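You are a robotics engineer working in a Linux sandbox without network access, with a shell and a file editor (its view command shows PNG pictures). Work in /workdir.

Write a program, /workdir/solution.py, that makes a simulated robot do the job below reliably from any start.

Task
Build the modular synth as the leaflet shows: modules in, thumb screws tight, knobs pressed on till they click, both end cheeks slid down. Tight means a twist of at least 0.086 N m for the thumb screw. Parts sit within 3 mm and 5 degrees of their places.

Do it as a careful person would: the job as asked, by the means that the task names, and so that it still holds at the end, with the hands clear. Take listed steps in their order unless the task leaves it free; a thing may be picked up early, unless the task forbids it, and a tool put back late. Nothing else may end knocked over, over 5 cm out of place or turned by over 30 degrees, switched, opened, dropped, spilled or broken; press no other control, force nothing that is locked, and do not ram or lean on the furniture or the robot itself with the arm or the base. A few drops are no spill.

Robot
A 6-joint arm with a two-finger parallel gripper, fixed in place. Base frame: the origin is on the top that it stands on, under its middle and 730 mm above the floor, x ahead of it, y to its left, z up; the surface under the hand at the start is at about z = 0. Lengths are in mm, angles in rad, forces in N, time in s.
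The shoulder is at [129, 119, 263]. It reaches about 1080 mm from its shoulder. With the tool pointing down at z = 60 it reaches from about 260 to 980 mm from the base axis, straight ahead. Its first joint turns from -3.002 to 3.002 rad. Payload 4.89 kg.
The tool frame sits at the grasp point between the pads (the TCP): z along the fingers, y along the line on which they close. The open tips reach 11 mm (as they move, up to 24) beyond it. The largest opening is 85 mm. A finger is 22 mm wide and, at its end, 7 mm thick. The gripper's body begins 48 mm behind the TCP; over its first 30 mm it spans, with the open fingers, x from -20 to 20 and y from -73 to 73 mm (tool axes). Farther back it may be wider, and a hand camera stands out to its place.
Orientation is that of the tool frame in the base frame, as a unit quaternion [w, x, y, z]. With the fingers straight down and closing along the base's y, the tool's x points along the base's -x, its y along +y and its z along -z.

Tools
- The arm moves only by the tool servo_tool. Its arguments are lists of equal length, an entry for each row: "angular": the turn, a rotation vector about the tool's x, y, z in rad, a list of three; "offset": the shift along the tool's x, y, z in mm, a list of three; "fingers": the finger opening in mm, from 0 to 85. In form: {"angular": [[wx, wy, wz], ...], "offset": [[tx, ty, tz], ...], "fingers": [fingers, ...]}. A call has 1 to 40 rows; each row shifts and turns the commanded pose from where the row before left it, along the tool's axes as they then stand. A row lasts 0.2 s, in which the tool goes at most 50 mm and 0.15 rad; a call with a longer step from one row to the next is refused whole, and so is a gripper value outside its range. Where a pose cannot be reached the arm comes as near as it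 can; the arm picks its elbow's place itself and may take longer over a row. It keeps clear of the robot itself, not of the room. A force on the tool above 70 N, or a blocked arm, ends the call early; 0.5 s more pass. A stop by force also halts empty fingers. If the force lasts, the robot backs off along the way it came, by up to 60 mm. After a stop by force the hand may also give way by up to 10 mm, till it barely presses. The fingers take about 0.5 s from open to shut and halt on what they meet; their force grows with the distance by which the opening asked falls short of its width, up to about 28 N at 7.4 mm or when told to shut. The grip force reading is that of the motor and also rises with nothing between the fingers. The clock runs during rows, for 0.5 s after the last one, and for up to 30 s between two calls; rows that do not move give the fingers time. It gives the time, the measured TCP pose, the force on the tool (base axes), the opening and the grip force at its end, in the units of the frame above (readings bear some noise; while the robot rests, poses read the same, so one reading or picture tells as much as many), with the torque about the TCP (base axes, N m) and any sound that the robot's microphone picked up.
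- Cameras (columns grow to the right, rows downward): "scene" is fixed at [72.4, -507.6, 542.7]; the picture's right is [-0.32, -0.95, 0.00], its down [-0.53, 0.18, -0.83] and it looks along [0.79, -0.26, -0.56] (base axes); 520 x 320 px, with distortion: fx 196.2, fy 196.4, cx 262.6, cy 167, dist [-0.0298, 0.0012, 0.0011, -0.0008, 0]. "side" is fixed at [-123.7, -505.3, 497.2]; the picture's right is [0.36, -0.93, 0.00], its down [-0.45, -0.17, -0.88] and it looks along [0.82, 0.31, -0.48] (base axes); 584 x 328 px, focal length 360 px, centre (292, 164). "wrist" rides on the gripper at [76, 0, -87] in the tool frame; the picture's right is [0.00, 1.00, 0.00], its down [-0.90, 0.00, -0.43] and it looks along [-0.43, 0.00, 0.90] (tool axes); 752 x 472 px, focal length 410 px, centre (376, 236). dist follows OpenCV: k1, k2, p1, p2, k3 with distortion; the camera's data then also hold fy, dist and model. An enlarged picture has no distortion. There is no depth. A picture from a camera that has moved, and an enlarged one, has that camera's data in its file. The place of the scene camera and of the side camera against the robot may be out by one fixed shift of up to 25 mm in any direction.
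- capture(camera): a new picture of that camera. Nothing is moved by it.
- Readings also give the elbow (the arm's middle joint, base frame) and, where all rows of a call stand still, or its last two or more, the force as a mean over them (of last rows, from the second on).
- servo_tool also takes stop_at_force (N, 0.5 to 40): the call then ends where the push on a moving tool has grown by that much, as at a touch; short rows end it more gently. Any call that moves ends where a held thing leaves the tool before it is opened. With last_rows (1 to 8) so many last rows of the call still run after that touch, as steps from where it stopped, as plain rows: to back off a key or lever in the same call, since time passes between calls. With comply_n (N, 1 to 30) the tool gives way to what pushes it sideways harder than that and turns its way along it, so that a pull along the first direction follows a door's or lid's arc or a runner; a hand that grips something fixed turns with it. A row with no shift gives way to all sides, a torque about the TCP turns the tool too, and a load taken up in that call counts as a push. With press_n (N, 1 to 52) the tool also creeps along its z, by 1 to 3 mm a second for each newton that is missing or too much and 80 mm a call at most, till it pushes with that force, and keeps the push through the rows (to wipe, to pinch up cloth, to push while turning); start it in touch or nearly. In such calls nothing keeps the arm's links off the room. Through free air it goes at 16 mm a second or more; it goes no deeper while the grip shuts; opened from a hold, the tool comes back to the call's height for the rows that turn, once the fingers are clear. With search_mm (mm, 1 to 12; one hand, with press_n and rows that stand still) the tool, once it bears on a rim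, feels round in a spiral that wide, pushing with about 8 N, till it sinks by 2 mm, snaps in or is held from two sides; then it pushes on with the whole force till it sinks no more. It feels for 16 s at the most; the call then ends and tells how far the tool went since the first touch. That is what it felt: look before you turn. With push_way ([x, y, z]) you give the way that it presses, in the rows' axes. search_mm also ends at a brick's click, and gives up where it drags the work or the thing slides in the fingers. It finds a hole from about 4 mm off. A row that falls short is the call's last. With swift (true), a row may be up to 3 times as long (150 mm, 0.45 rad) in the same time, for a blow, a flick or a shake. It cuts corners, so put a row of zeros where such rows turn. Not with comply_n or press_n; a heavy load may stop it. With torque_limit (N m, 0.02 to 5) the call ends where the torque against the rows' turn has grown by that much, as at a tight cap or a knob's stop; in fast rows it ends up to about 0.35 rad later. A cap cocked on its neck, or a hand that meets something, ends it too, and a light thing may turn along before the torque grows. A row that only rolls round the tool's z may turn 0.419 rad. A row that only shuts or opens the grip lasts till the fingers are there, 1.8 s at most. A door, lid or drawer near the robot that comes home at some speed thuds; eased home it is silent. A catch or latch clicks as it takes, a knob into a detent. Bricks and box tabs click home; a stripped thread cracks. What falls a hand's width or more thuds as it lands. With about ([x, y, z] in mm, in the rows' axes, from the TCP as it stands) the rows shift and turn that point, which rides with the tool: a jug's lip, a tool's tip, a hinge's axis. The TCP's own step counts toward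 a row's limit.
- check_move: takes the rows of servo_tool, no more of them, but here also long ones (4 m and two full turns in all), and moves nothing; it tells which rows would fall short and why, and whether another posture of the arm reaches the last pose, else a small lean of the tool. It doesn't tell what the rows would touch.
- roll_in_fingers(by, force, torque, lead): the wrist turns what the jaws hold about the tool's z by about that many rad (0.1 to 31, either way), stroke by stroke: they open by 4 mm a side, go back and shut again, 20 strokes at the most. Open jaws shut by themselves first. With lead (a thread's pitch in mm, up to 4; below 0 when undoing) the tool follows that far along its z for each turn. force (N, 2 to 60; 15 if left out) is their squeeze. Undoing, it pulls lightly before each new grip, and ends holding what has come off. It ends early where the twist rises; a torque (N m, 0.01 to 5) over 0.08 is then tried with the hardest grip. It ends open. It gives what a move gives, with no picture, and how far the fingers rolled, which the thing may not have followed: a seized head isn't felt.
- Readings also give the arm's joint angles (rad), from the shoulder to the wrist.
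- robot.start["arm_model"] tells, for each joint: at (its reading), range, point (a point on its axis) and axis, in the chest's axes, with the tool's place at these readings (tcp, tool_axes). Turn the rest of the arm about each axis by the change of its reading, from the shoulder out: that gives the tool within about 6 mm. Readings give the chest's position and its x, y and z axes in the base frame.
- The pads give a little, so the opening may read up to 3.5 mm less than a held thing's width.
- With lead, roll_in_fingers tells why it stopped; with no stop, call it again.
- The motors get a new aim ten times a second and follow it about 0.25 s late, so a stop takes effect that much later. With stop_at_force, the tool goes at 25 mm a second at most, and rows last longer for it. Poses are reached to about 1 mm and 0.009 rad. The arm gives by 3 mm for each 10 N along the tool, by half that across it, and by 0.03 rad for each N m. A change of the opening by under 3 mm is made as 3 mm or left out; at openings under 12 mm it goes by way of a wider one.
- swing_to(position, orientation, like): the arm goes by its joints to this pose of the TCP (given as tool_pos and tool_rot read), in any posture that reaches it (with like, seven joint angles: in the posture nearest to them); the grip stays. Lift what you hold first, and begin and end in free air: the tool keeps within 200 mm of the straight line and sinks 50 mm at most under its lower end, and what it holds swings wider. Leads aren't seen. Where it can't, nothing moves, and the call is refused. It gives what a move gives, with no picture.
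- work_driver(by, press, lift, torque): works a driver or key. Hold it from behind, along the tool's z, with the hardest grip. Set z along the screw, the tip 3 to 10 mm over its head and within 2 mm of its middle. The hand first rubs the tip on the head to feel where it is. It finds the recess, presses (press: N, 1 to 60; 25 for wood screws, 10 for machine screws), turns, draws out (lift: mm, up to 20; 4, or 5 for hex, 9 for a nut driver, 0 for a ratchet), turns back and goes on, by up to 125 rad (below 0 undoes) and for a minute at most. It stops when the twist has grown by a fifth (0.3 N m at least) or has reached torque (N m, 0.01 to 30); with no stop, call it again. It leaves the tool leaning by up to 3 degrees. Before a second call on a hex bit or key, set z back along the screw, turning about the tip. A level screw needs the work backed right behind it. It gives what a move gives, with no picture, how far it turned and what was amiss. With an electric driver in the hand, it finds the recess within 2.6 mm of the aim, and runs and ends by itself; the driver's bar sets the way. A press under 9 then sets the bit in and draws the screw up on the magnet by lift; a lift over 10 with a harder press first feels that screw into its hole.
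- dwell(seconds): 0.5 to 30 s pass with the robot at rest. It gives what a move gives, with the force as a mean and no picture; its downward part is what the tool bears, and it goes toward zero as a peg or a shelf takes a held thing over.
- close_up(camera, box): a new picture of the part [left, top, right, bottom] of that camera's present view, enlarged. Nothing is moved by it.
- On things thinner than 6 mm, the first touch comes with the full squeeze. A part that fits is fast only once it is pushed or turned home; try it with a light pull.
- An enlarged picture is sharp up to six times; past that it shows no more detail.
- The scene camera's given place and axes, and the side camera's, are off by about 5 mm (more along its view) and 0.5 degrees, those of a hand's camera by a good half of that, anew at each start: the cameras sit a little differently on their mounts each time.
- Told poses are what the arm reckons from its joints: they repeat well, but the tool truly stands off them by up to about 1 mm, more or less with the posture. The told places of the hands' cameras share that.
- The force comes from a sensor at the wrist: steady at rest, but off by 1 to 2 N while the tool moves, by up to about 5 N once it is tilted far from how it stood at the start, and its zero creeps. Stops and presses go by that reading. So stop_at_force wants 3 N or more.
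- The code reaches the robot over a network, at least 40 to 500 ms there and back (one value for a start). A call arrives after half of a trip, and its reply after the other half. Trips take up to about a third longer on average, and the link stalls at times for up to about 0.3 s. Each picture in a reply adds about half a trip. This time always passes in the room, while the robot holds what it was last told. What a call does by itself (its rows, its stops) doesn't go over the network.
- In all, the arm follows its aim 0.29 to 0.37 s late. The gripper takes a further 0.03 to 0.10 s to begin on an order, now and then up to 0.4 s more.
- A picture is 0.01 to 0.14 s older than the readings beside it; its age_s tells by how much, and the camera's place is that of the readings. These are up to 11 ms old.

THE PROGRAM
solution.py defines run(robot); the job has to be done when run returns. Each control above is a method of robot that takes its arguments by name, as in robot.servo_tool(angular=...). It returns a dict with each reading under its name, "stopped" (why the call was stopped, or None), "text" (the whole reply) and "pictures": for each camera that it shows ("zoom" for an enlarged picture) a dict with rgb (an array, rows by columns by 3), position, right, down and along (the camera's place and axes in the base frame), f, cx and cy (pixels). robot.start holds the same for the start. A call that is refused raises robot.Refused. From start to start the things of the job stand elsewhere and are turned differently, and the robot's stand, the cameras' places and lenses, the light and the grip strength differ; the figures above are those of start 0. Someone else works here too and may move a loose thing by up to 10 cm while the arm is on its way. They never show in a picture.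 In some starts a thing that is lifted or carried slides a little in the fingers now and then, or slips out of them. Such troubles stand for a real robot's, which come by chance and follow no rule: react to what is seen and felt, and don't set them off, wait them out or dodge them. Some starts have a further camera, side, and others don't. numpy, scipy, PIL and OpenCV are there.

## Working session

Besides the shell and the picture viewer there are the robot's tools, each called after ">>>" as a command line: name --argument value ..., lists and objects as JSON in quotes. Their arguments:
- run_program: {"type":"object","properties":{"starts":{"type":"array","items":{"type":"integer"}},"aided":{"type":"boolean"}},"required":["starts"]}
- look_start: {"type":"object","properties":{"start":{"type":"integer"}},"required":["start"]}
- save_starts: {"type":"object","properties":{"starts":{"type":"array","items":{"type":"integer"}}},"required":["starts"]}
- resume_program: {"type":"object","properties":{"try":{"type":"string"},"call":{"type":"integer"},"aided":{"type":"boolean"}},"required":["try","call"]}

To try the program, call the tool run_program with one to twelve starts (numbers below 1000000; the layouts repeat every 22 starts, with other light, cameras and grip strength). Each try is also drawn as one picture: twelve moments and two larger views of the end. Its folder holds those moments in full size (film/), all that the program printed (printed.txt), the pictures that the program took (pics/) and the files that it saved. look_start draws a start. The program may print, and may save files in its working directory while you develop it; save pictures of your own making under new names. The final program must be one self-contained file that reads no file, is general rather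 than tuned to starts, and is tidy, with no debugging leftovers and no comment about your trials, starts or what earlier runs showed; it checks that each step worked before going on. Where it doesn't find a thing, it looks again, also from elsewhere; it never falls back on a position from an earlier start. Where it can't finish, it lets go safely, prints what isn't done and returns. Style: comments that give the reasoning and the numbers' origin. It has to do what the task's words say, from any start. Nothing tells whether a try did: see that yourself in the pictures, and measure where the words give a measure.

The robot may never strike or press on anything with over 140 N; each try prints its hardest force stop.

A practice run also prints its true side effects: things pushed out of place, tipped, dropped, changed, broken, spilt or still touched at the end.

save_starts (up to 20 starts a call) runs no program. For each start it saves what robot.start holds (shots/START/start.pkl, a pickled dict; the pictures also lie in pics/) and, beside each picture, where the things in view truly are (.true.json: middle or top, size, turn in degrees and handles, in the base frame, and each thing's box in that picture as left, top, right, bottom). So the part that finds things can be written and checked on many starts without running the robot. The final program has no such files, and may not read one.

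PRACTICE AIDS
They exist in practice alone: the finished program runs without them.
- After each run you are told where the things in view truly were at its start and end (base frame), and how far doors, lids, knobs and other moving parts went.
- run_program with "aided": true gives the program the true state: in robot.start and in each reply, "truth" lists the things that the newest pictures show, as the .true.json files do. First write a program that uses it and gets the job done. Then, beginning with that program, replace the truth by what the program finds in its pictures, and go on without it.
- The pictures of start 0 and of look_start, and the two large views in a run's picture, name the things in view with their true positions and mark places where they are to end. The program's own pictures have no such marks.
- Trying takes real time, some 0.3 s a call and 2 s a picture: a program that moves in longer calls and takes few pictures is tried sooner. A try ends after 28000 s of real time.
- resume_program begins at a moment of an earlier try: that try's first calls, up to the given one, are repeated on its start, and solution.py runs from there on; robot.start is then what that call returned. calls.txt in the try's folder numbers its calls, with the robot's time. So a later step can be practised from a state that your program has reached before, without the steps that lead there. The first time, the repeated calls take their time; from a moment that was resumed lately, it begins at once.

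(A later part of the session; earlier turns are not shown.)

```bash
cd /workdir && sed -n 1523,1900p solution.py
```

```text
# The arm: moves, the gripper and the wrist camera
# ------------------------------------------------------------------------------------------------

class Arm:
    def __init__(self, robot):
        self.robot, self.reading, self.lens = robot, robot.start, Lens()
        # Rows count from the commanded pose, which the arm only follows in steps of 1 mm and
        # 0.009 rad. Keeping track of it stops those steps from adding up.
        self.aimed, self.opening = self.tool, min(self.width, 85.0)
        # What the fingers hold, as a thing in the tool frame, and how wide it was when they closed.
        self.held, self.held_width = None, 0.0
        self.heard = []
        first = Picture(robot.start["pictures"]["wrist"], self.lens, self.tool, self.width)
        self.camera_in_tool, self.optics = inverse(self.tool) @ first.told, (first.size, first.focal)

    @property
    def tool(self):
        w, x, y, z = self.reading["tool_rot"]
        return pose(Rotation.from_quat([x, y, z, w]).as_matrix(), self.reading["tool_pos"])

    @property
    def joints(self):
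        return np.delete(self.reading["joint angles"], 2)

    @property
    def width(self):
        return self.reading["gripper_width"]

    @property
    def carried(self):
        return self.held.at(self.tool @ self.held.frame)

    def call(self, name, aimed=None, **arguments):
        try:
            self.reading = getattr(self.robot, name)(**arguments)
        except self.robot.Refused as refusal:
            raise Trouble(f"{name} was refused: {refusal}") from refusal
        arrived = aimed is not None and not self.reading["stopped"] and "out of reach" not in self.reading["text"]
        # The arm stands within half a step of its commanded pose; any more is an error of the tracking.
        ahead = inverse(self.tool) @ aimed if arrived else pose()
        offset, angular = ahead[:3, 3].clip(-0.6, 0.6), turn_between(pose(), ahead).clip(-0.005, 0.005)
        self.aimed = self.tool @ shift(offset) @ turn(angular)
        self.heard += [row for row in self.reading["text"].splitlines() if row.startswith("heard")]
        # Even a module's panel or a screw's shank would keep the fingers 2 mm apart.
        if self.held is not None and self.width < 1.2:
            name, self.held = self.held.name, None
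            raise Lost(f"the {name} left the fingers")
        return self.reading["stopped"]

    def follow(self, poses, touch=None):
        """Go through the poses. With touch, stop where the push grows by that many N and say if it did."""
        poses = [self.aimed, *poses]
        for first in range(0, len(poses) - 1, 40):
            pairs = list(zip(poses[first:first + 40], poses[first + 1:]))
            stopped = self.call(
                "servo_tool", pairs[-1][1], angular=[turn_between(*pair).tolist() for pair in pairs],
                offset=[(inverse(here) @ there)[:3, 3].tolist() for here, there in pairs],
                fingers=[float(self.opening)] * len(pairs), **({"stop_at_force": touch} if touch else {}))
            if stopped and touch:
                return True
            if stopped:
                raise Blocked(f"a move was stopped: {stopped}")
        if distance(self.tool, poses[-1]) > 12:
            self.aimed = self.tool
            raise Blocked("a move fell short")
        return False

    def along(self, *goals, step=20.0, touch=None):
        """Go in straight lines through the goals, by step mm a row."""
        legs = zip([self.aimed, *goals], goals)
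        return self.follow([row for leg in legs for row in straight(*leg, step)] + [goals[-1]], touch)

    def rise(self, height, step=20.0):
        self.along(shift(height * Z) @ self.aimed, step=step)

    def set_fingers(self, opening):
        self.opening = opening
        self.follow([self.aimed] * 3)

    def picture(self, *things, margin=10.0):
        """A new wrist picture: the whole view, or enlarged so that things and a margin round them fill it."""
        if things:
            size, focal = self.optics
            into = inverse(self.tool @ self.camera_in_tool @ self.lens.error)
            local = np.vstack([apply(into @ thing.frame, thing.shape.points) for thing in things])
            depth = np.maximum(local[:, 2:], 30)
            low, high = (np.clip(pick(size / 2 + focal * (local[:, :2] + side * margin) / depth, axis=0), 0, size)
                         for pick, side in ((np.min, -1), (np.max, 1)))
            # Enlarging shows more detail up to six times.
            half = size / 2 * max(((high - low) / size).max(), 1 / 5.5)
            middle = np.clip((low + high) / 2, half, size - half)
            corners = np.rint(np.r_[middle - half, middle + half]).astype(int).tolist()
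            data = self.robot.close_up(camera="wrist", box=corners)["pictures"]["zoom"]
        else:
            data = self.robot.capture(camera="wrist")["pictures"]["wrist"]
        return Picture(data, self.lens, self.tool, self.width, self.held and self.carried)


# ------------------------------------------------------------------------------------------------
# The job
# ------------------------------------------------------------------------------------------------

class Seat:
    """Where a part ends, in the skiff's frame.

    host is the seat of the module that the part goes into, if any. way lists the points (outward, up)
    by which it goes there: at the first it is about to meet what it fits into, and at the last the
    fingers let go.
    """

    def __init__(self, label, name, shape, frame, host, way):
        self.label, self.name, self.shape, self.frame, self.host, self.way = label, name, shape, frame, host, way


def list_seats():
    """The leaflet's steps in their order."""
    panel = RAIL_TOP + PANEL_THICK
    # A module's can has to pass between the rails, beside pins that end 59 mm up.
    modules = [Seat(f"{name} module", name, MODULE, flat(x, 0, 0, MODULE_SEATED), None,
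                    [(0, 59 - MODULE_SEATED), (0, 0)]) for name, x in zip(MODULES, BAYS)]
    # A tight screw's collar lies on the panel. It stands by itself once its tip is 2 mm into the rail.
    screws = [Seat(f"thumb screw of the {module.name}", "screw", SCREW, flat(x, HOLE_Y, 0, panel - 10), module,
                   [(0, 10), (0, 5.5)]) for module, x in zip(modules, BAYS)]
    # A knob clicks home just above the nut, 11.5 mm down the shaft.
    knobs = [Seat(f"{row} {name}", name, KNOB, flat(x, y, 0, panel + 3.5), module, [(0, 11.5), (0, 4)])
             for name, module, x in zip(KNOBS, modules, BAYS) for row, y in (("rear", SHAFT_Y), ("front", -SHAFT_Y))]
    # A cheek keeps off the rails' ends until the dovetail's tapered top is in its slot, and ends on the
    # floor plate. The inner finger cannot follow it below the panels.
    cheeks = [Seat(f"{end} cheek", "cheek", CHEEK, flat(side * (RAIL_END + CHEEK_HALF + 0.3), 0, yaw, FLOOR_TOP), None,
                   [(1.5, panel - FLOOR_TOP), (1.5, 40), (0, 35), (0, 9)])
              for end, side, yaw in (("left", -1, np.pi), ("right", 1, 0))]
    return modules + screws + knobs + cheeks


# Camera places (x, y, z, yaw, pitch) for an overview: two rows along the table, above the leaflet's
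# top, and two views across it.
STATIONS = ((250, -130, 480, 0, 0.2), (430, -130, 480, 0, 0.2), (610, -130, 480, 0, 0.2), (790, -100, 410, 0, -0.1),
            (830, -200, 400, -1.3, 0), (750, -400, 410, 0, -0.1), (600, -400, 480, 0, 0.2), (420, -400, 480, 0, 0.2),
            (240, -400, 480, 0, 0.2), (400, -130, 480, -1.8, 0.1))
# Each new overview is shifted and turned (x, y, yaw), so that it sees what was hidden before.
DETOURS = ((0, 0, 0), (-50, 50, -0.3), (25, -25, -0.5), (-20, 20, 0.25))
# Views (yaw, pitch, distance) that differ enough to tell the camera's error from the skiff's place.
SKIFF_VIEWS = ((-2.2, 0.1, 280), (-0.9, -0.45, 300), (-0.2, 0.45, 400), (0.9, 0, 240), (2.2, 0.1, 280))

# Where a part lands beside its hole, the aim is shifted by each of these in turn (mm towards the camera,
# and across). A picture tells least about the distance along its line of sight.
PROBES = ((0, 0), (0.5, 0), (-0.8, 0), (1.5, 0), (0, 1), (0, -1), (2.5, 0), (-1.8, 0), (1, 1), (1, -1), (3.5, 0),
          (-2.8, 0))

# A screw's tip feels for the panel this far along the rail from its hole.
BESIDE = 7.0

# Mishaps come singly, so a step that has failed this often will not work.
ATTEMPTS = 12

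# The wrist's force reading is off by up to 2 N while it moves, so a touch is twice that.
TOUCH = 4.0
# The task asks for 0.086 N m; the wrist's reading of it wavers by about 0.02.
TIGHT, PITCH = 0.11, 0.7


class Builder:
    def __init__(self, robot):
        self.arm, self.world = Arm(robot), World(Kinematics(robot.start))
        self.seats, self.finished = list_seats(), []
        self.surveys, self.is_calibrated, self.has_skiff = 0, False, False

    # ---- moving and looking ----

    def travel(self, goal, opening=None):
        arm = self.arm
        if opening is not None and arm.held is None:
            arm.opening = opening
        width = arm.held_width if arm.held else arm.opening
        # Still rows give the fingers time to narrow, and at the end they let the arm, which lags by a
        # third of a second, come to rest before a picture.
        narrowing = [arm.aimed] * 3 if arm.width > width + 10 else []
        try:
            arm.follow(narrowing + self.world.route(arm.aimed, arm.joints, goal, width, arm.held) + [goal])
        except Blocked:
            self.world.barred.append(goal)
            raise

    def pictures_from(self, poses, *things):
        """Pictures from those of the poses that the arm can get to."""
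        pictures = []
        for tool in poses:
            if self.world.spare(tool, 85, self.world.things(), self.arm.held) >= 10:
                self.travel(tool, 85.0)
                pictures.append(self.arm.picture(*things, margin=25))
        if len(pictures) < 3:
            raise Trouble("there are too few places to look from")
        return pictures

    def find_view(self, thing, liking, nearest=250):
        """Go to the free place that shows a thing best, and whose line of sight is liked most."""
        # After each mishap another side is preferred a little, in case the view was to blame.
        side = 0.12 * (self.surveys > 1) * heading(2.4 * self.surveys)
        for away in nearest * np.array([1, 1.3, 1.7]):
            views = [(worth + liking(sight) + side @ sight, tool)
                     for tool, sight, worth in self.world.views(thing, away)]
            if views:
                return self.travel(best(views)[1], 85.0)
        raise Trouble(f"there is no place to look at the {thing.name} from")

    def look_at(self, thing, liking=lambda sight: 0.0, nearest=250):
        self.find_view(thing, liking, nearest)
        return self.arm.picture(thing, margin=14)

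    def look_from_both_sides(self, thing, across, slant, nearest=250):
        return [self.look_at(thing, lambda sight: min(side * sight @ across, slant), nearest) for side in (-1, 1)]

    # ---- finding ----

    def survey(self):
        """Find the room, the skiff and all loose parts anew."""
        arm, world = self.arm, self.world
        x, y, aside = DETOURS[self.surveys % len(DETOURS)]
        self.surveys += 1
        if world.room is None:
            arm.rise(max(380 - arm.tool[2, 3], 0), 40)
        pictures = self.pictures_from(shift(np.add(place, (x, y, 0))) @ downward(yaw + aside, pitch) @ shift(-CAMERA_AT)
                                      for *place, yaw, pitch in STATIONS)
        if not self.is_calibrated:
            arm.lens.error = pose()
            # Most of the middle of the work space is bare table.
            tints = [picture.sample(level(0, 5)[40:85, 25:85], picture.tints) for picture in pictures]
            arm.lens.table = np.nanmedian(tints, axis=(0, 1, 2))
        if not self.has_skiff or support(world.assembly, pictures, world.around_assembly()) < SURE:
            self.locate_skiff(pictures)
        survey = Survey(pictures)
        room = Room(survey)
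        fixed = [world.skiff, *map(world.seated, world.filled)]
        for thing in fixed:
            survey.strike(thing)
        wanted = world.wanted(self.seats)
        if arm.held:
            wanted.remove(arm.held.name)
        world.strip, world.loose = find_parts(survey, wanted, [room.leaflet, *fixed])
        room.note_clutter(survey)
        world.room = room
        if world.modules == len(BAYS):
            world.loose[:0] = find_strays(pictures, wanted[:1], world.skiff, world.things())

    def locate_skiff(self, overview):
        """Find the skiff and which way round it stands, and on first sight calibrate the camera on it."""
        arm, world = self.arm, self.world
        survey, self.has_skiff = Survey(overview), False
        room = Room(survey)
        skiff = find_skiff(survey, skiff_with(world.modules))
        survey.strike(skiff)
        room.note_clutter(survey)
        world.room, world.skiff, world.strip, world.loose = room, Thing("skiff", SKIFF, skiff.frame), None, []
        top = apply(skiff.frame, RAIL_TOP * Z)
        outward = np.arctan2(top[1], top[0] - 60) - 0.25
        views = [aimed_at(top, outward + yaw, pitch, away) for yaw, pitch, away in SKIFF_VIEWS]
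        pictures = self.pictures_from(views, skiff)
        ends = [fit_resting(end, pictures, [], reach=12) for end in (skiff, turned_round(skiff))]
        if not self.is_calibrated:
            ends = [calibrate(arm.lens, ends[0], pictures)]
            ends.append(turned_round(ends[0]))
        skiff = max(ends, key=lambda end: evidence(end, pictures, []) if world.modules else hole_depth(end, pictures))
        if not self.is_calibrated:
            skiff = calibrate(arm.lens, skiff, pictures + overview)
        # The bare skiff's edges are all sharp, and bear it out by about 0.9.
        if support(skiff, pictures, []) < (SURE if world.modules else 0.6):
            raise Lost("what looked like the skiff is something else")
        world.skiff, self.is_calibrated, self.has_skiff = world.skiff.at(skiff.frame), True, True

    def inspect(self, part):
        """Look closely at a loose part: is it there, is it what it seemed, and which way round is it?"""
        world, name = self.world, part.name
        others = world.things(but=part)
        if part.shape is CHEEK:
            # The slot shows in a slanting view of a broad face, and the other face is plain.
            pictures = self.look_from_both_sides(part, part.frame[:3, 0], 0.6)
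        else:
            pictures = [self.look_at(part)]
        # Nothing else on the table looks like an upright module or cheek, so a dull one will do.
        worth, seen, least = 1.0, part, SURE if part.stage else (FAINT + SURE) / 2
        if part.shape.flanks:
            # A round thing may have rolled a little.
            middles = part.bulk, colour_middle(name, part.bulk, pictures[0])
            worth, seen = best(find_small(name, x, y, pictures, others) for x, y, _ in middles)
            # Its shaded flank may take on the table's colour, so clear edges make up for a faint patch.
            least = FAINT if support(seen, pictures, others) > 0.65 else SURE
        if seen.shape is MODULE:
            seen = identify(seen, pictures, others)
        if seen.shape is KNOB and seen.stage == 1:
            # Only a look along a knob on its side tells which end has the bore.
            pictures = [self.look_at(seen, lambda sight: abs(sight @ seen.frame[:3, 2]))]
        if worth >= least and seen.shape is not SCREW:
            worth, seen = either_end(seen, pictures, others)
        if worth < least:
            part.name = "clutter"
            return False
        part.name, part.shape, part.frame = seen.name, seen.shape, seen.frame
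        return seen.name == name

    def candidates(self, name):
        """The loose parts that a close look bears out as the kind wanted, the likeliest first.

        There are no more of them than empty seats; any further likeness belongs to something else.
        """
        parts = (part for part in list(self.world.loose) if part.name == name and self.inspect(part))
        return itertools.islice(parts, self.world.wanted(self.seats).count(name))

    # ---- picking up and putting down ----

    def fetch(self, seat):
        """End up holding a part for the seat, in a grasp that can put it there."""
        place = self.world.place_of(seat)
        # At worst another part is moved out of the way, and this one is set down at every stage of RESTS.
        for _ in range(6):
            blocked = []
            for part in self.candidates(seat.name):
                grasp = self.world.direct_grasp(part, place)
                if grasp:
                    return self.take(part, grasp)
                if self.bring_nearer(part):
                    break
                blocked.append(part)
            else:
                blockers = (other for part in blocked for other in self.world.blockers(part, place))
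                if not any(self.inspect(other) and self.bring_nearer(other) for other in blockers):
                    break
        self.world.barred.clear()
        if blocked:
            # The last stretch to a part goes by touch, so a cramped one is worth a try with less room.
            self.world.caution = 0.4
        raise Lost(f"no {seat.name} was found that the hand can get at")

    def bring_nearer(self, part):
        """Move a part to a free place from which it can be taken to its seat. False if there is no way."""
        seat = next((seat for seat in self.seats if seat.name == part.name and seat not in self.world.filled), None)
        plan = seat and self.world.relay(part, self.world.place_of(seat))
        if plan:
            self.take(part, plan[0])
            self.put_down([plan[1]])
        return bool(plan)

    def take(self, part, grasp):
        arm, world = self.arm, self.world
        self.travel(grasp.hover, grasp.opening)
        pictures, others = [arm.picture(part)], world.things(but=part)
        seen = fit_resting(part, pictures, others, reach=4)
        if merit(seen, pictures, others) < FAINT:
            raise Lost(f"the {part.name} is no longer where it was")
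        correction = seen.frame @ inverse(part.frame)
        tool, part.frame = correction @ grasp.tool, seen.frame
        touched = arm.along(between(correction @ grasp.hover, tool, 0.5), tool, step=5, touch=TOUCH)
        if touched and distance(arm.tool, tool) > 2.5:
            self.back_out(grasp, f"the hand met something on its way to the {part.name}")
        if part.shape.flanks and abs(tool[2, 1]) > 0.2:
            # The upper finger of a rolled hand gets a hold on a low part only if the lower one is on the table.
            arm.along(shift(-4 * Z) @ tool, step=1.5, touch=TOUCH)
        arm.set_fingers(0.0)
        # A part that lies askew or has toppled may turn between the pads, and only needs to be held.
        low, high = (7, grasp.width + 9) if grasp.askew or part.stage else (grasp.width - 2.5, grasp.width + 2.5)
        if not low < arm.width < high:
            self.back_out(grasp, f"the fingers closed to {arm.width:.0f} mm on the {part.name}, not {grasp.width:.0f}")
        world.loose.remove(part)
        arm.held, arm.held_width = grasp.held, min(arm.width, grasp.width)
        arm.along(shift(UNSEAT * Z) @ tool, correction @ grasp.lifted, step=12)

    def back_out(self, grasp, reason):
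        """Give up a grasp, and see to it that the next one is different."""
        self.world.barred.append(grasp.tool)
        self.arm.set_fingers(grasp.opening)
        self.arm.along(grasp.hover)
        raise Lost(reason)

    def measure_held(self, picture):
        arm = self.arm
        worth, seen = fit_held(arm.carried, picture.of_carried(), apply(arm.tool, (tip_depth(arm.held_width) - 6) * Z))
        if worth < SURE:
            raise Trouble(f"the {seen.name} does not sit in the fingers as it should")
        arm.held = seen.at(inverse(arm.tool) @ seen.frame)
```

```bash
cd /workdir && sed -n 1900,2200p solution.py
```

```text
        arm.held = seen.at(inverse(arm.tool) @ seen.frame)

    def let_go(self):
        arm = self.arm
        part, arm.held = arm.carried, None
        arm.set_fingers(arm.held_width + LET_GO)
        arm.rise(70, 12)
        return part

    def put_down(self, places):
        """Set what is held on the table, in the first of the places that the hand can get to."""
        arm, world = self.arm, self.world
        for place in places:
            for tool in world.ways_to(place, arm.held, arm.held_width, world.things())[:1]:
                self.travel(shift(30 * Z) @ tool)
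                arm.along(shift(-4 * Z) @ tool, step=2, touch=TOUCH)
                world.loose.insert(0, self.let_go().at(place.frame))
                return
        raise Trouble(f"there is no place to put the {arm.held.name} down")

    # ---- building ----

    def refit(self, seat, picture):
        """Refit the skiff, and the module that a seat belongs to."""
        world = self.world
        others = world.around_assembly()
        seen = fit(world.assembly, [picture], others, [[4, 0, 0, 0, 0, 0], [0, 4, 0, 0, 0, 0], [0, 0, 0, 0, 0, 0.02]],
                   world.seated(seat).middle, reach=4)
        if support(seen, [picture], others) < SURE:
            raise Lost("the skiff is no longer where it was")
        world.skiff = world.skiff.at(seen.frame)
        if seat.host:
            module = fit_resting(world.seated(seat.host), [picture], world.things(but=seat.host), reach=1.5)
            world.offsets[seat.host] = inverse(world.skiff.frame) @ module.frame @ inverse(seat.host.frame)

    def measure_skiff(self, seat):
        """Measure a seat and what the hand holds in one picture, so that they share its errors."""
        arm = self.arm
        picture = arm.picture(self.world.seated(seat.host or seat), *[arm.carried] if arm.held else [], margin=15)
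        if arm.held:
            self.measure_held(picture)
        self.refit(seat, picture)

    def measure_hole(self, seat):
        """Where a screw's hole shows, from where it was thought to be, while the tip rests beside it.

        The camera sees a held screw at a flat slant, at which height and distance cannot be told apart.
        With the tip and the hole in one plane, a picture gives the step between them all the same.
        """
        arm, world = self.arm, self.world
        picture = arm.picture(arm.carried, margin=12)
        self.measure_held(picture)
        module, tip = world.seated(seat.host), arm.carried.frame[:3, 3]
        sight, above = tip - picture.eye, apply(inverse(module.frame), tip)[2] - PANEL_TOP
        if abs(above) > 3.5:
            raise Trouble(f"the screw's tip met something {above:.0f} mm above the panel")
        guess = module.at(shift(above * sight / sight[2]) @ module.frame)
        seen = fit(guess, [picture], world.things(but=seat.host), [[2, 0, 0, 0, 0, 0], [0, 2, 0, 0, 0, 0]], reach=2)
        return seen.middle - module.middle

    def aim(self, seat, offset, near=None):
        """The tool pose, turned like the present one, that has the held part at an offset from its seat."""
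        arm, frame = self.arm, self.world.seated(seat).frame @ shift(offset)
        if seat.shape.flanks:
            frame = frame @ turn(yaw_of(inverse(frame) @ (arm.aimed if near is None else near) @ arm.held.frame) * Z)
        return frame @ inverse(arm.held.frame)

    def lower(self, seat, miss):
        """Try to lower the held part into its seat. If it lands on something else, lift it off again."""
        arm, ((outward, meets), *_, (_, last)) = self.arm, seat.way
        arm.along(self.aim(seat, (outward, 0, meets + 5)), step=10, touch=2 * TOUCH)
        self.measure_skiff(seat)
        # A part that ends on something is sent 2 mm farther, so that the touch tells when it is there.
        way = [(outward, meets + 3), *seat.way[:-1], (0, last or -2)]
        stops = [self.aim(seat, (x + miss[0], miss[1], z)) for x, z in way]
        arm.along(stops[0], step=4)
        arm.along(*stops[1:], step=1.5, touch=2.5 * TOUCH)
        self.measure_held(arm.picture(arm.carried))
        height = (inverse(self.world.seated(seat).frame) @ arm.carried.frame)[2, 3]
        if height > last + 2.5:
            arm.rise(meets + 5 - height, 4)
        return height <= last + 2.5

    def thread(self, seat, miss):
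        """Try to stand the held screw in its hole. If it lands on the rim, lift it off again."""
        arm, ((_, meets), (_, last)) = self.arm, seat.way
        arm.along(self.aim(seat, (BESIDE, 0, meets + 5)), step=10, touch=2 * TOUCH)
        if not arm.along(self.aim(seat, (BESIDE, 0, meets - 7)), step=1.5, touch=TOUCH):
            raise Trouble("the screw's tip does not find the panel")
        error, panel = shift(self.measure_hole(seat)), arm.carried.frame[2, 3]
        arm.along(shift(3 * Z) @ arm.aimed, error @ self.aim(seat, (*miss, meets + 3)), step=4)
        arm.along(error @ self.aim(seat, (*miss, last - 1)), step=1.5, touch=1.5 * TOUCH)
        # On the rim of the rail's hole, the tip gets up to 3.2 mm under the panel's top.
        depth = panel - arm.carried.frame[2, 3]
        if depth < 3.9:
            arm.rise(depth + 5, 4)
        return depth >= 3.9

    def insert(self, seat):
        """Bring the held part into its seat and let go."""
        arm, world = self.arm, self.world
        ways = world.ways_to(world.place_of(seat), arm.held, arm.held_width, world.things())
        if not ways:
            raise Trouble(f"the {seat.name} cannot be put in as it is held")
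        outward, meets = seat.way[0]
        self.travel(self.aim(seat, (outward, 0, meets + 40), ways[0]))
        self.measure_skiff(seat)
        attempt = self.thread if seat.shape is SCREW else self.lower
        x, y, _ = apply(inverse(world.seated(seat).frame) @ arm.tool, CAMERA_AT)
        if not any(attempt(seat, turn(np.arctan2(y, x) * Z)[:2, :2] @ miss) for miss in PROBES):
            raise Trouble(f"the {seat.label} does not go in")
        self.let_go()
        world.filled.append(seat)

    def measure_seated(self, seat):
        """How far above its seat a part is. Raises Lost if it is not there."""
        world = self.world
        self.find_view(world.seated(seat), lambda sight: min(np.hypot(*sight[:2]), 0.7))
        pictures = [self.arm.picture(world.seated(seat.host or seat), margin=25)]
        if seat.host:
            self.refit(seat, pictures[0])
        part, others, rise = world.seated(seat), world.things(but=seat), seat.way[-1][1] / 2
        seen = fit(part.at(shift(rise * Z) @ part.frame), pictures, others,
                   [[0, 0, rise + 3, 0, 0, 0], [0.5, 0, 0, 0, 0, 0], [0, 0.5, 0, 0, 0, 0]], reach=rise + 3)
        if not seat.host:
            # From a slant, a shift looks much like a rise. A module has play, and may nudge the skiff.
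            slid = fit_resting(part, pictures, others, 4)
            seen = slid if support(slid, pictures, others) > support(seen, pictures, others) + 0.08 else seen
        if merit(seen, pictures, others) < FAINT:
            world.filled.remove(seat)
            raise Lost(f"the {seat.label} is not in its place")
        return seen.frame[2, 3] - part.frame[2, 3]

    def hand_over(self, point, opening, rise, yaws):
        """Bring the fingertips, pointing down, to rise mm above a point. Returns their pose at the point."""
        world, things = self.world, self.world.things()
        poses = [shift(point) @ downward(yaw, pitch) @ shift(-tip_depth(opening) * Z)
                 for pitch in (0, -0.15, -0.3) for yaw in yaws]
        free = [tool for tool in poses
                if world.spare_along([shift(up * Z) @ tool for up in (3, 15, rise)], opening, things) >= 0]
        if not free:
            raise Trouble("the hand cannot get at the skiff from above")
        tool = min(free, key=lambda tool: abs(world.kinematics.solve(tool)[5]) + 100 * (1 + tool[2, 2]))
        self.travel(shift(rise * Z) @ tool, opening)
        return tool

    def tighten(self, seat, height):
        """Turn a screw by its head until the twist has risen to TIGHT."""
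        arm, world = self.arm, self.world
        # The tips stay 4 mm above the panel when the screw is down.
        grip = apply(world.seated(seat).frame, (0, 0, 14.5 + height))
        tool = self.hand_over(grip, 28.0, 45, yaw_of(world.skiff.frame) + np.arange(8) * np.pi / 4)
        before = world.seated(seat).frame
        self.measure_skiff(seat)
        tool = shift(world.seated(seat).frame[:3, 3] - before[:3, 3]) @ tool
        if arm.along(shift(20 * Z) @ tool, tool, step=4, touch=TOUCH):
            raise Trouble(f"the hand met something on its way to the {seat.label}")
        stopped = None
        for _ in range(6):
            stopped = stopped or arm.call("roll_in_fingers", by=25, force=15, torque=TIGHT, lead=PITCH)
        arm.opening = arm.width
        arm.rise(60, 15)
        if "torque asked" not in (stopped or ""):
            raise Trouble(f"the {seat.label} did not come tight: {stopped}")

    def press(self, seat, height, force):
        """Push a part down with the closed fingertips."""
        arm, world = self.arm, self.world
        top = apply(world.seated(seat).frame, (0, 0, seat.shape.high[2]))
        tool = self.hand_over(top + max(height, 0) * Z, 0.0, 30, yaw_of(world.skiff.frame) + np.arange(4) * np.pi / 2)
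        arm.along(shift(4 * Z) @ tool, step=8, touch=TOUCH)
        # The arm gives by 0.3 mm for each newton.
        arm.along(shift(-(max(height, 0) + 0.3 * force + 4) * Z) @ tool, step=1.5, touch=force)
        arm.along(shift(40 * Z) @ tool, step=15)

    def finish(self, seat, sounds):
        """Do what a part needs after it is let go, and check that it is home."""
        arm = self.arm
        height = self.measure_seated(seat)
        for force in (22, 28, 34):
            if seat.shape is SCREW:
                self.tighten(seat, height)
            elif seat.shape is KNOB or height > 1.5:
                self.press(seat, height, force)
            else:
                return
            height = self.measure_seated(seat)
            if height < 1.5 and (seat.shape is not KNOB or any("snap" in sound for sound in arm.heard[sounds:])):
                return
        raise Trouble(f"the {seat.label} is not home: it stands {height:.1f} mm high")

    def withdraw(self):
        """Back off upward from wherever a step broke off. No plan is needed for the way just come."""
        arm = self.arm
        with contextlib.suppress(Trouble):
            # A grasp that broke off half done is undone first, or the part would drop later on.
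            if arm.held is None and arm.opening < arm.width - 3:
                arm.set_fingers(arm.width + LET_GO)
            arm.along(shift(np.clip(200 - arm.tool[2, 3], 0, 70) * Z) @ arm.aimed, step=5, touch=3 * TOUCH)

    def unburden(self, seat):
        """Set down what is held, if possible so that it can be taken straight to its seat again."""
        part, world = self.arm.carried, self.world
        stopovers = world.stopovers(part.shape, RESTS[part.shape][0][0], world.free_spots(None))
        good = (stopover for stopover in stopovers if world.leads_on(part, world.place_of(seat), stopover))
        self.put_down(itertools.chain(good, world.last_resorts(part)))

    def build(self, seat):
        """One step of the leaflet. After a mishap, everything is looked for anew."""
        arm, world, sounds, trouble = self.arm, self.world, len(self.arm.heard), None
        for _ in range(ATTEMPTS):
            try:
                if trouble or not self.has_skiff:
                    self.survey()
                # A fresh grasp is the cure for a part that sits badly in the fingers.
                if arm.held and not isinstance(trouble, Lost):
                    self.unburden(seat)
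                if seat not in world.filled:
                    if arm.held is None:
                        self.fetch(seat)
                    sounds = len(arm.heard)
                    self.insert(seat)
                self.finish(seat, sounds)
                self.finished.append(seat)
                world.barred, world.caution = [], 1.0
                return
            except Trouble as latest:
                trouble = latest
                print(f"{seat.label}: {trouble}")
                self.withdraw()
        raise Trouble(f"giving up on the {seat.label}")

    def review(self):
        """Look over the whole synth, and name each seat whose part does not show in it."""
        world = self.world
        pictures = self.look_from_both_sides(world.assembly, world.skiff.frame[:3, 1], 0.3, 330)
        for seat in self.seats:
            part, others = world.seated(seat), world.things(but=seat)
            if max(support(fit_resting(part, [picture], others, 2), [picture], others) for picture in pictures) < SURE:
                yield seat

    def work(self):
        for seat in self.seats:
            self.build(seat)
        for seat in self.review():
            self.finished.remove(seat)
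            self.build(seat)

    def leave(self):
        """End with empty hands, clear of the work."""
        if self.arm.held:
            self.put_down(self.world.last_resorts(self.arm.carried))
        self.travel(HUB, 85.0)


def run(robot):
    builder = Builder(robot)
    for stage in (builder.work, builder.leave):
        try:
            stage()
        except Trouble as trouble:
            print(trouble)
    left = [seat.label for seat in builder.seats if seat not in builder.finished]
    print("Not done: " + ", ".join(left) if left else "The synth is built.")
```

```bash
cd /workdir && sleep 100; cat /tmp/t34.out /tmp/t7.out; grep -n -i "trial\|start [0-9]\|earlier run\|debug\|truth" solution.py; cp solution.py v/final_A.py; mkdir -p v/src_033 && cp src/* v/src_033/
```

```text
start97 20 True True {'che': 2, 'scr': 4, 'osc': 1, 'red': 2, 'yel': 2, 'blu': 2, 'env': 1, 'whi': 4, 'amp': 1, 'fil': 1} NEW [] GONE [] 26s
tart101 22 True True {'che': 2, 'yel': 2, 'osc': 1, 'red': 4, 'amp': 1, 'env': 1, 'blu': 2, 'scr': 4, 'whi': 4, 'fil': 1} NEW ['white knob[ 282. -282.]s1'] GONE [] 28s
start93 20 True True {'che': 2, 'osc': 1, 'whi': 4, 'red': 2, 'yel': 2, 'env': 1, 'scr': 4, 'blu': 2, 'amp': 1, 'fil': 1} NEW [] GONE [] 23s
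3 osc:0 fil:24 env:0 amp:0 scr:35>54 scr:24>54 scr:24e>54 scr:54e>54 red:0 red:0 yel:0 yel:35 blu:6 blu:12 whi:45 whi:0 che:35a>0 che:0 20
```

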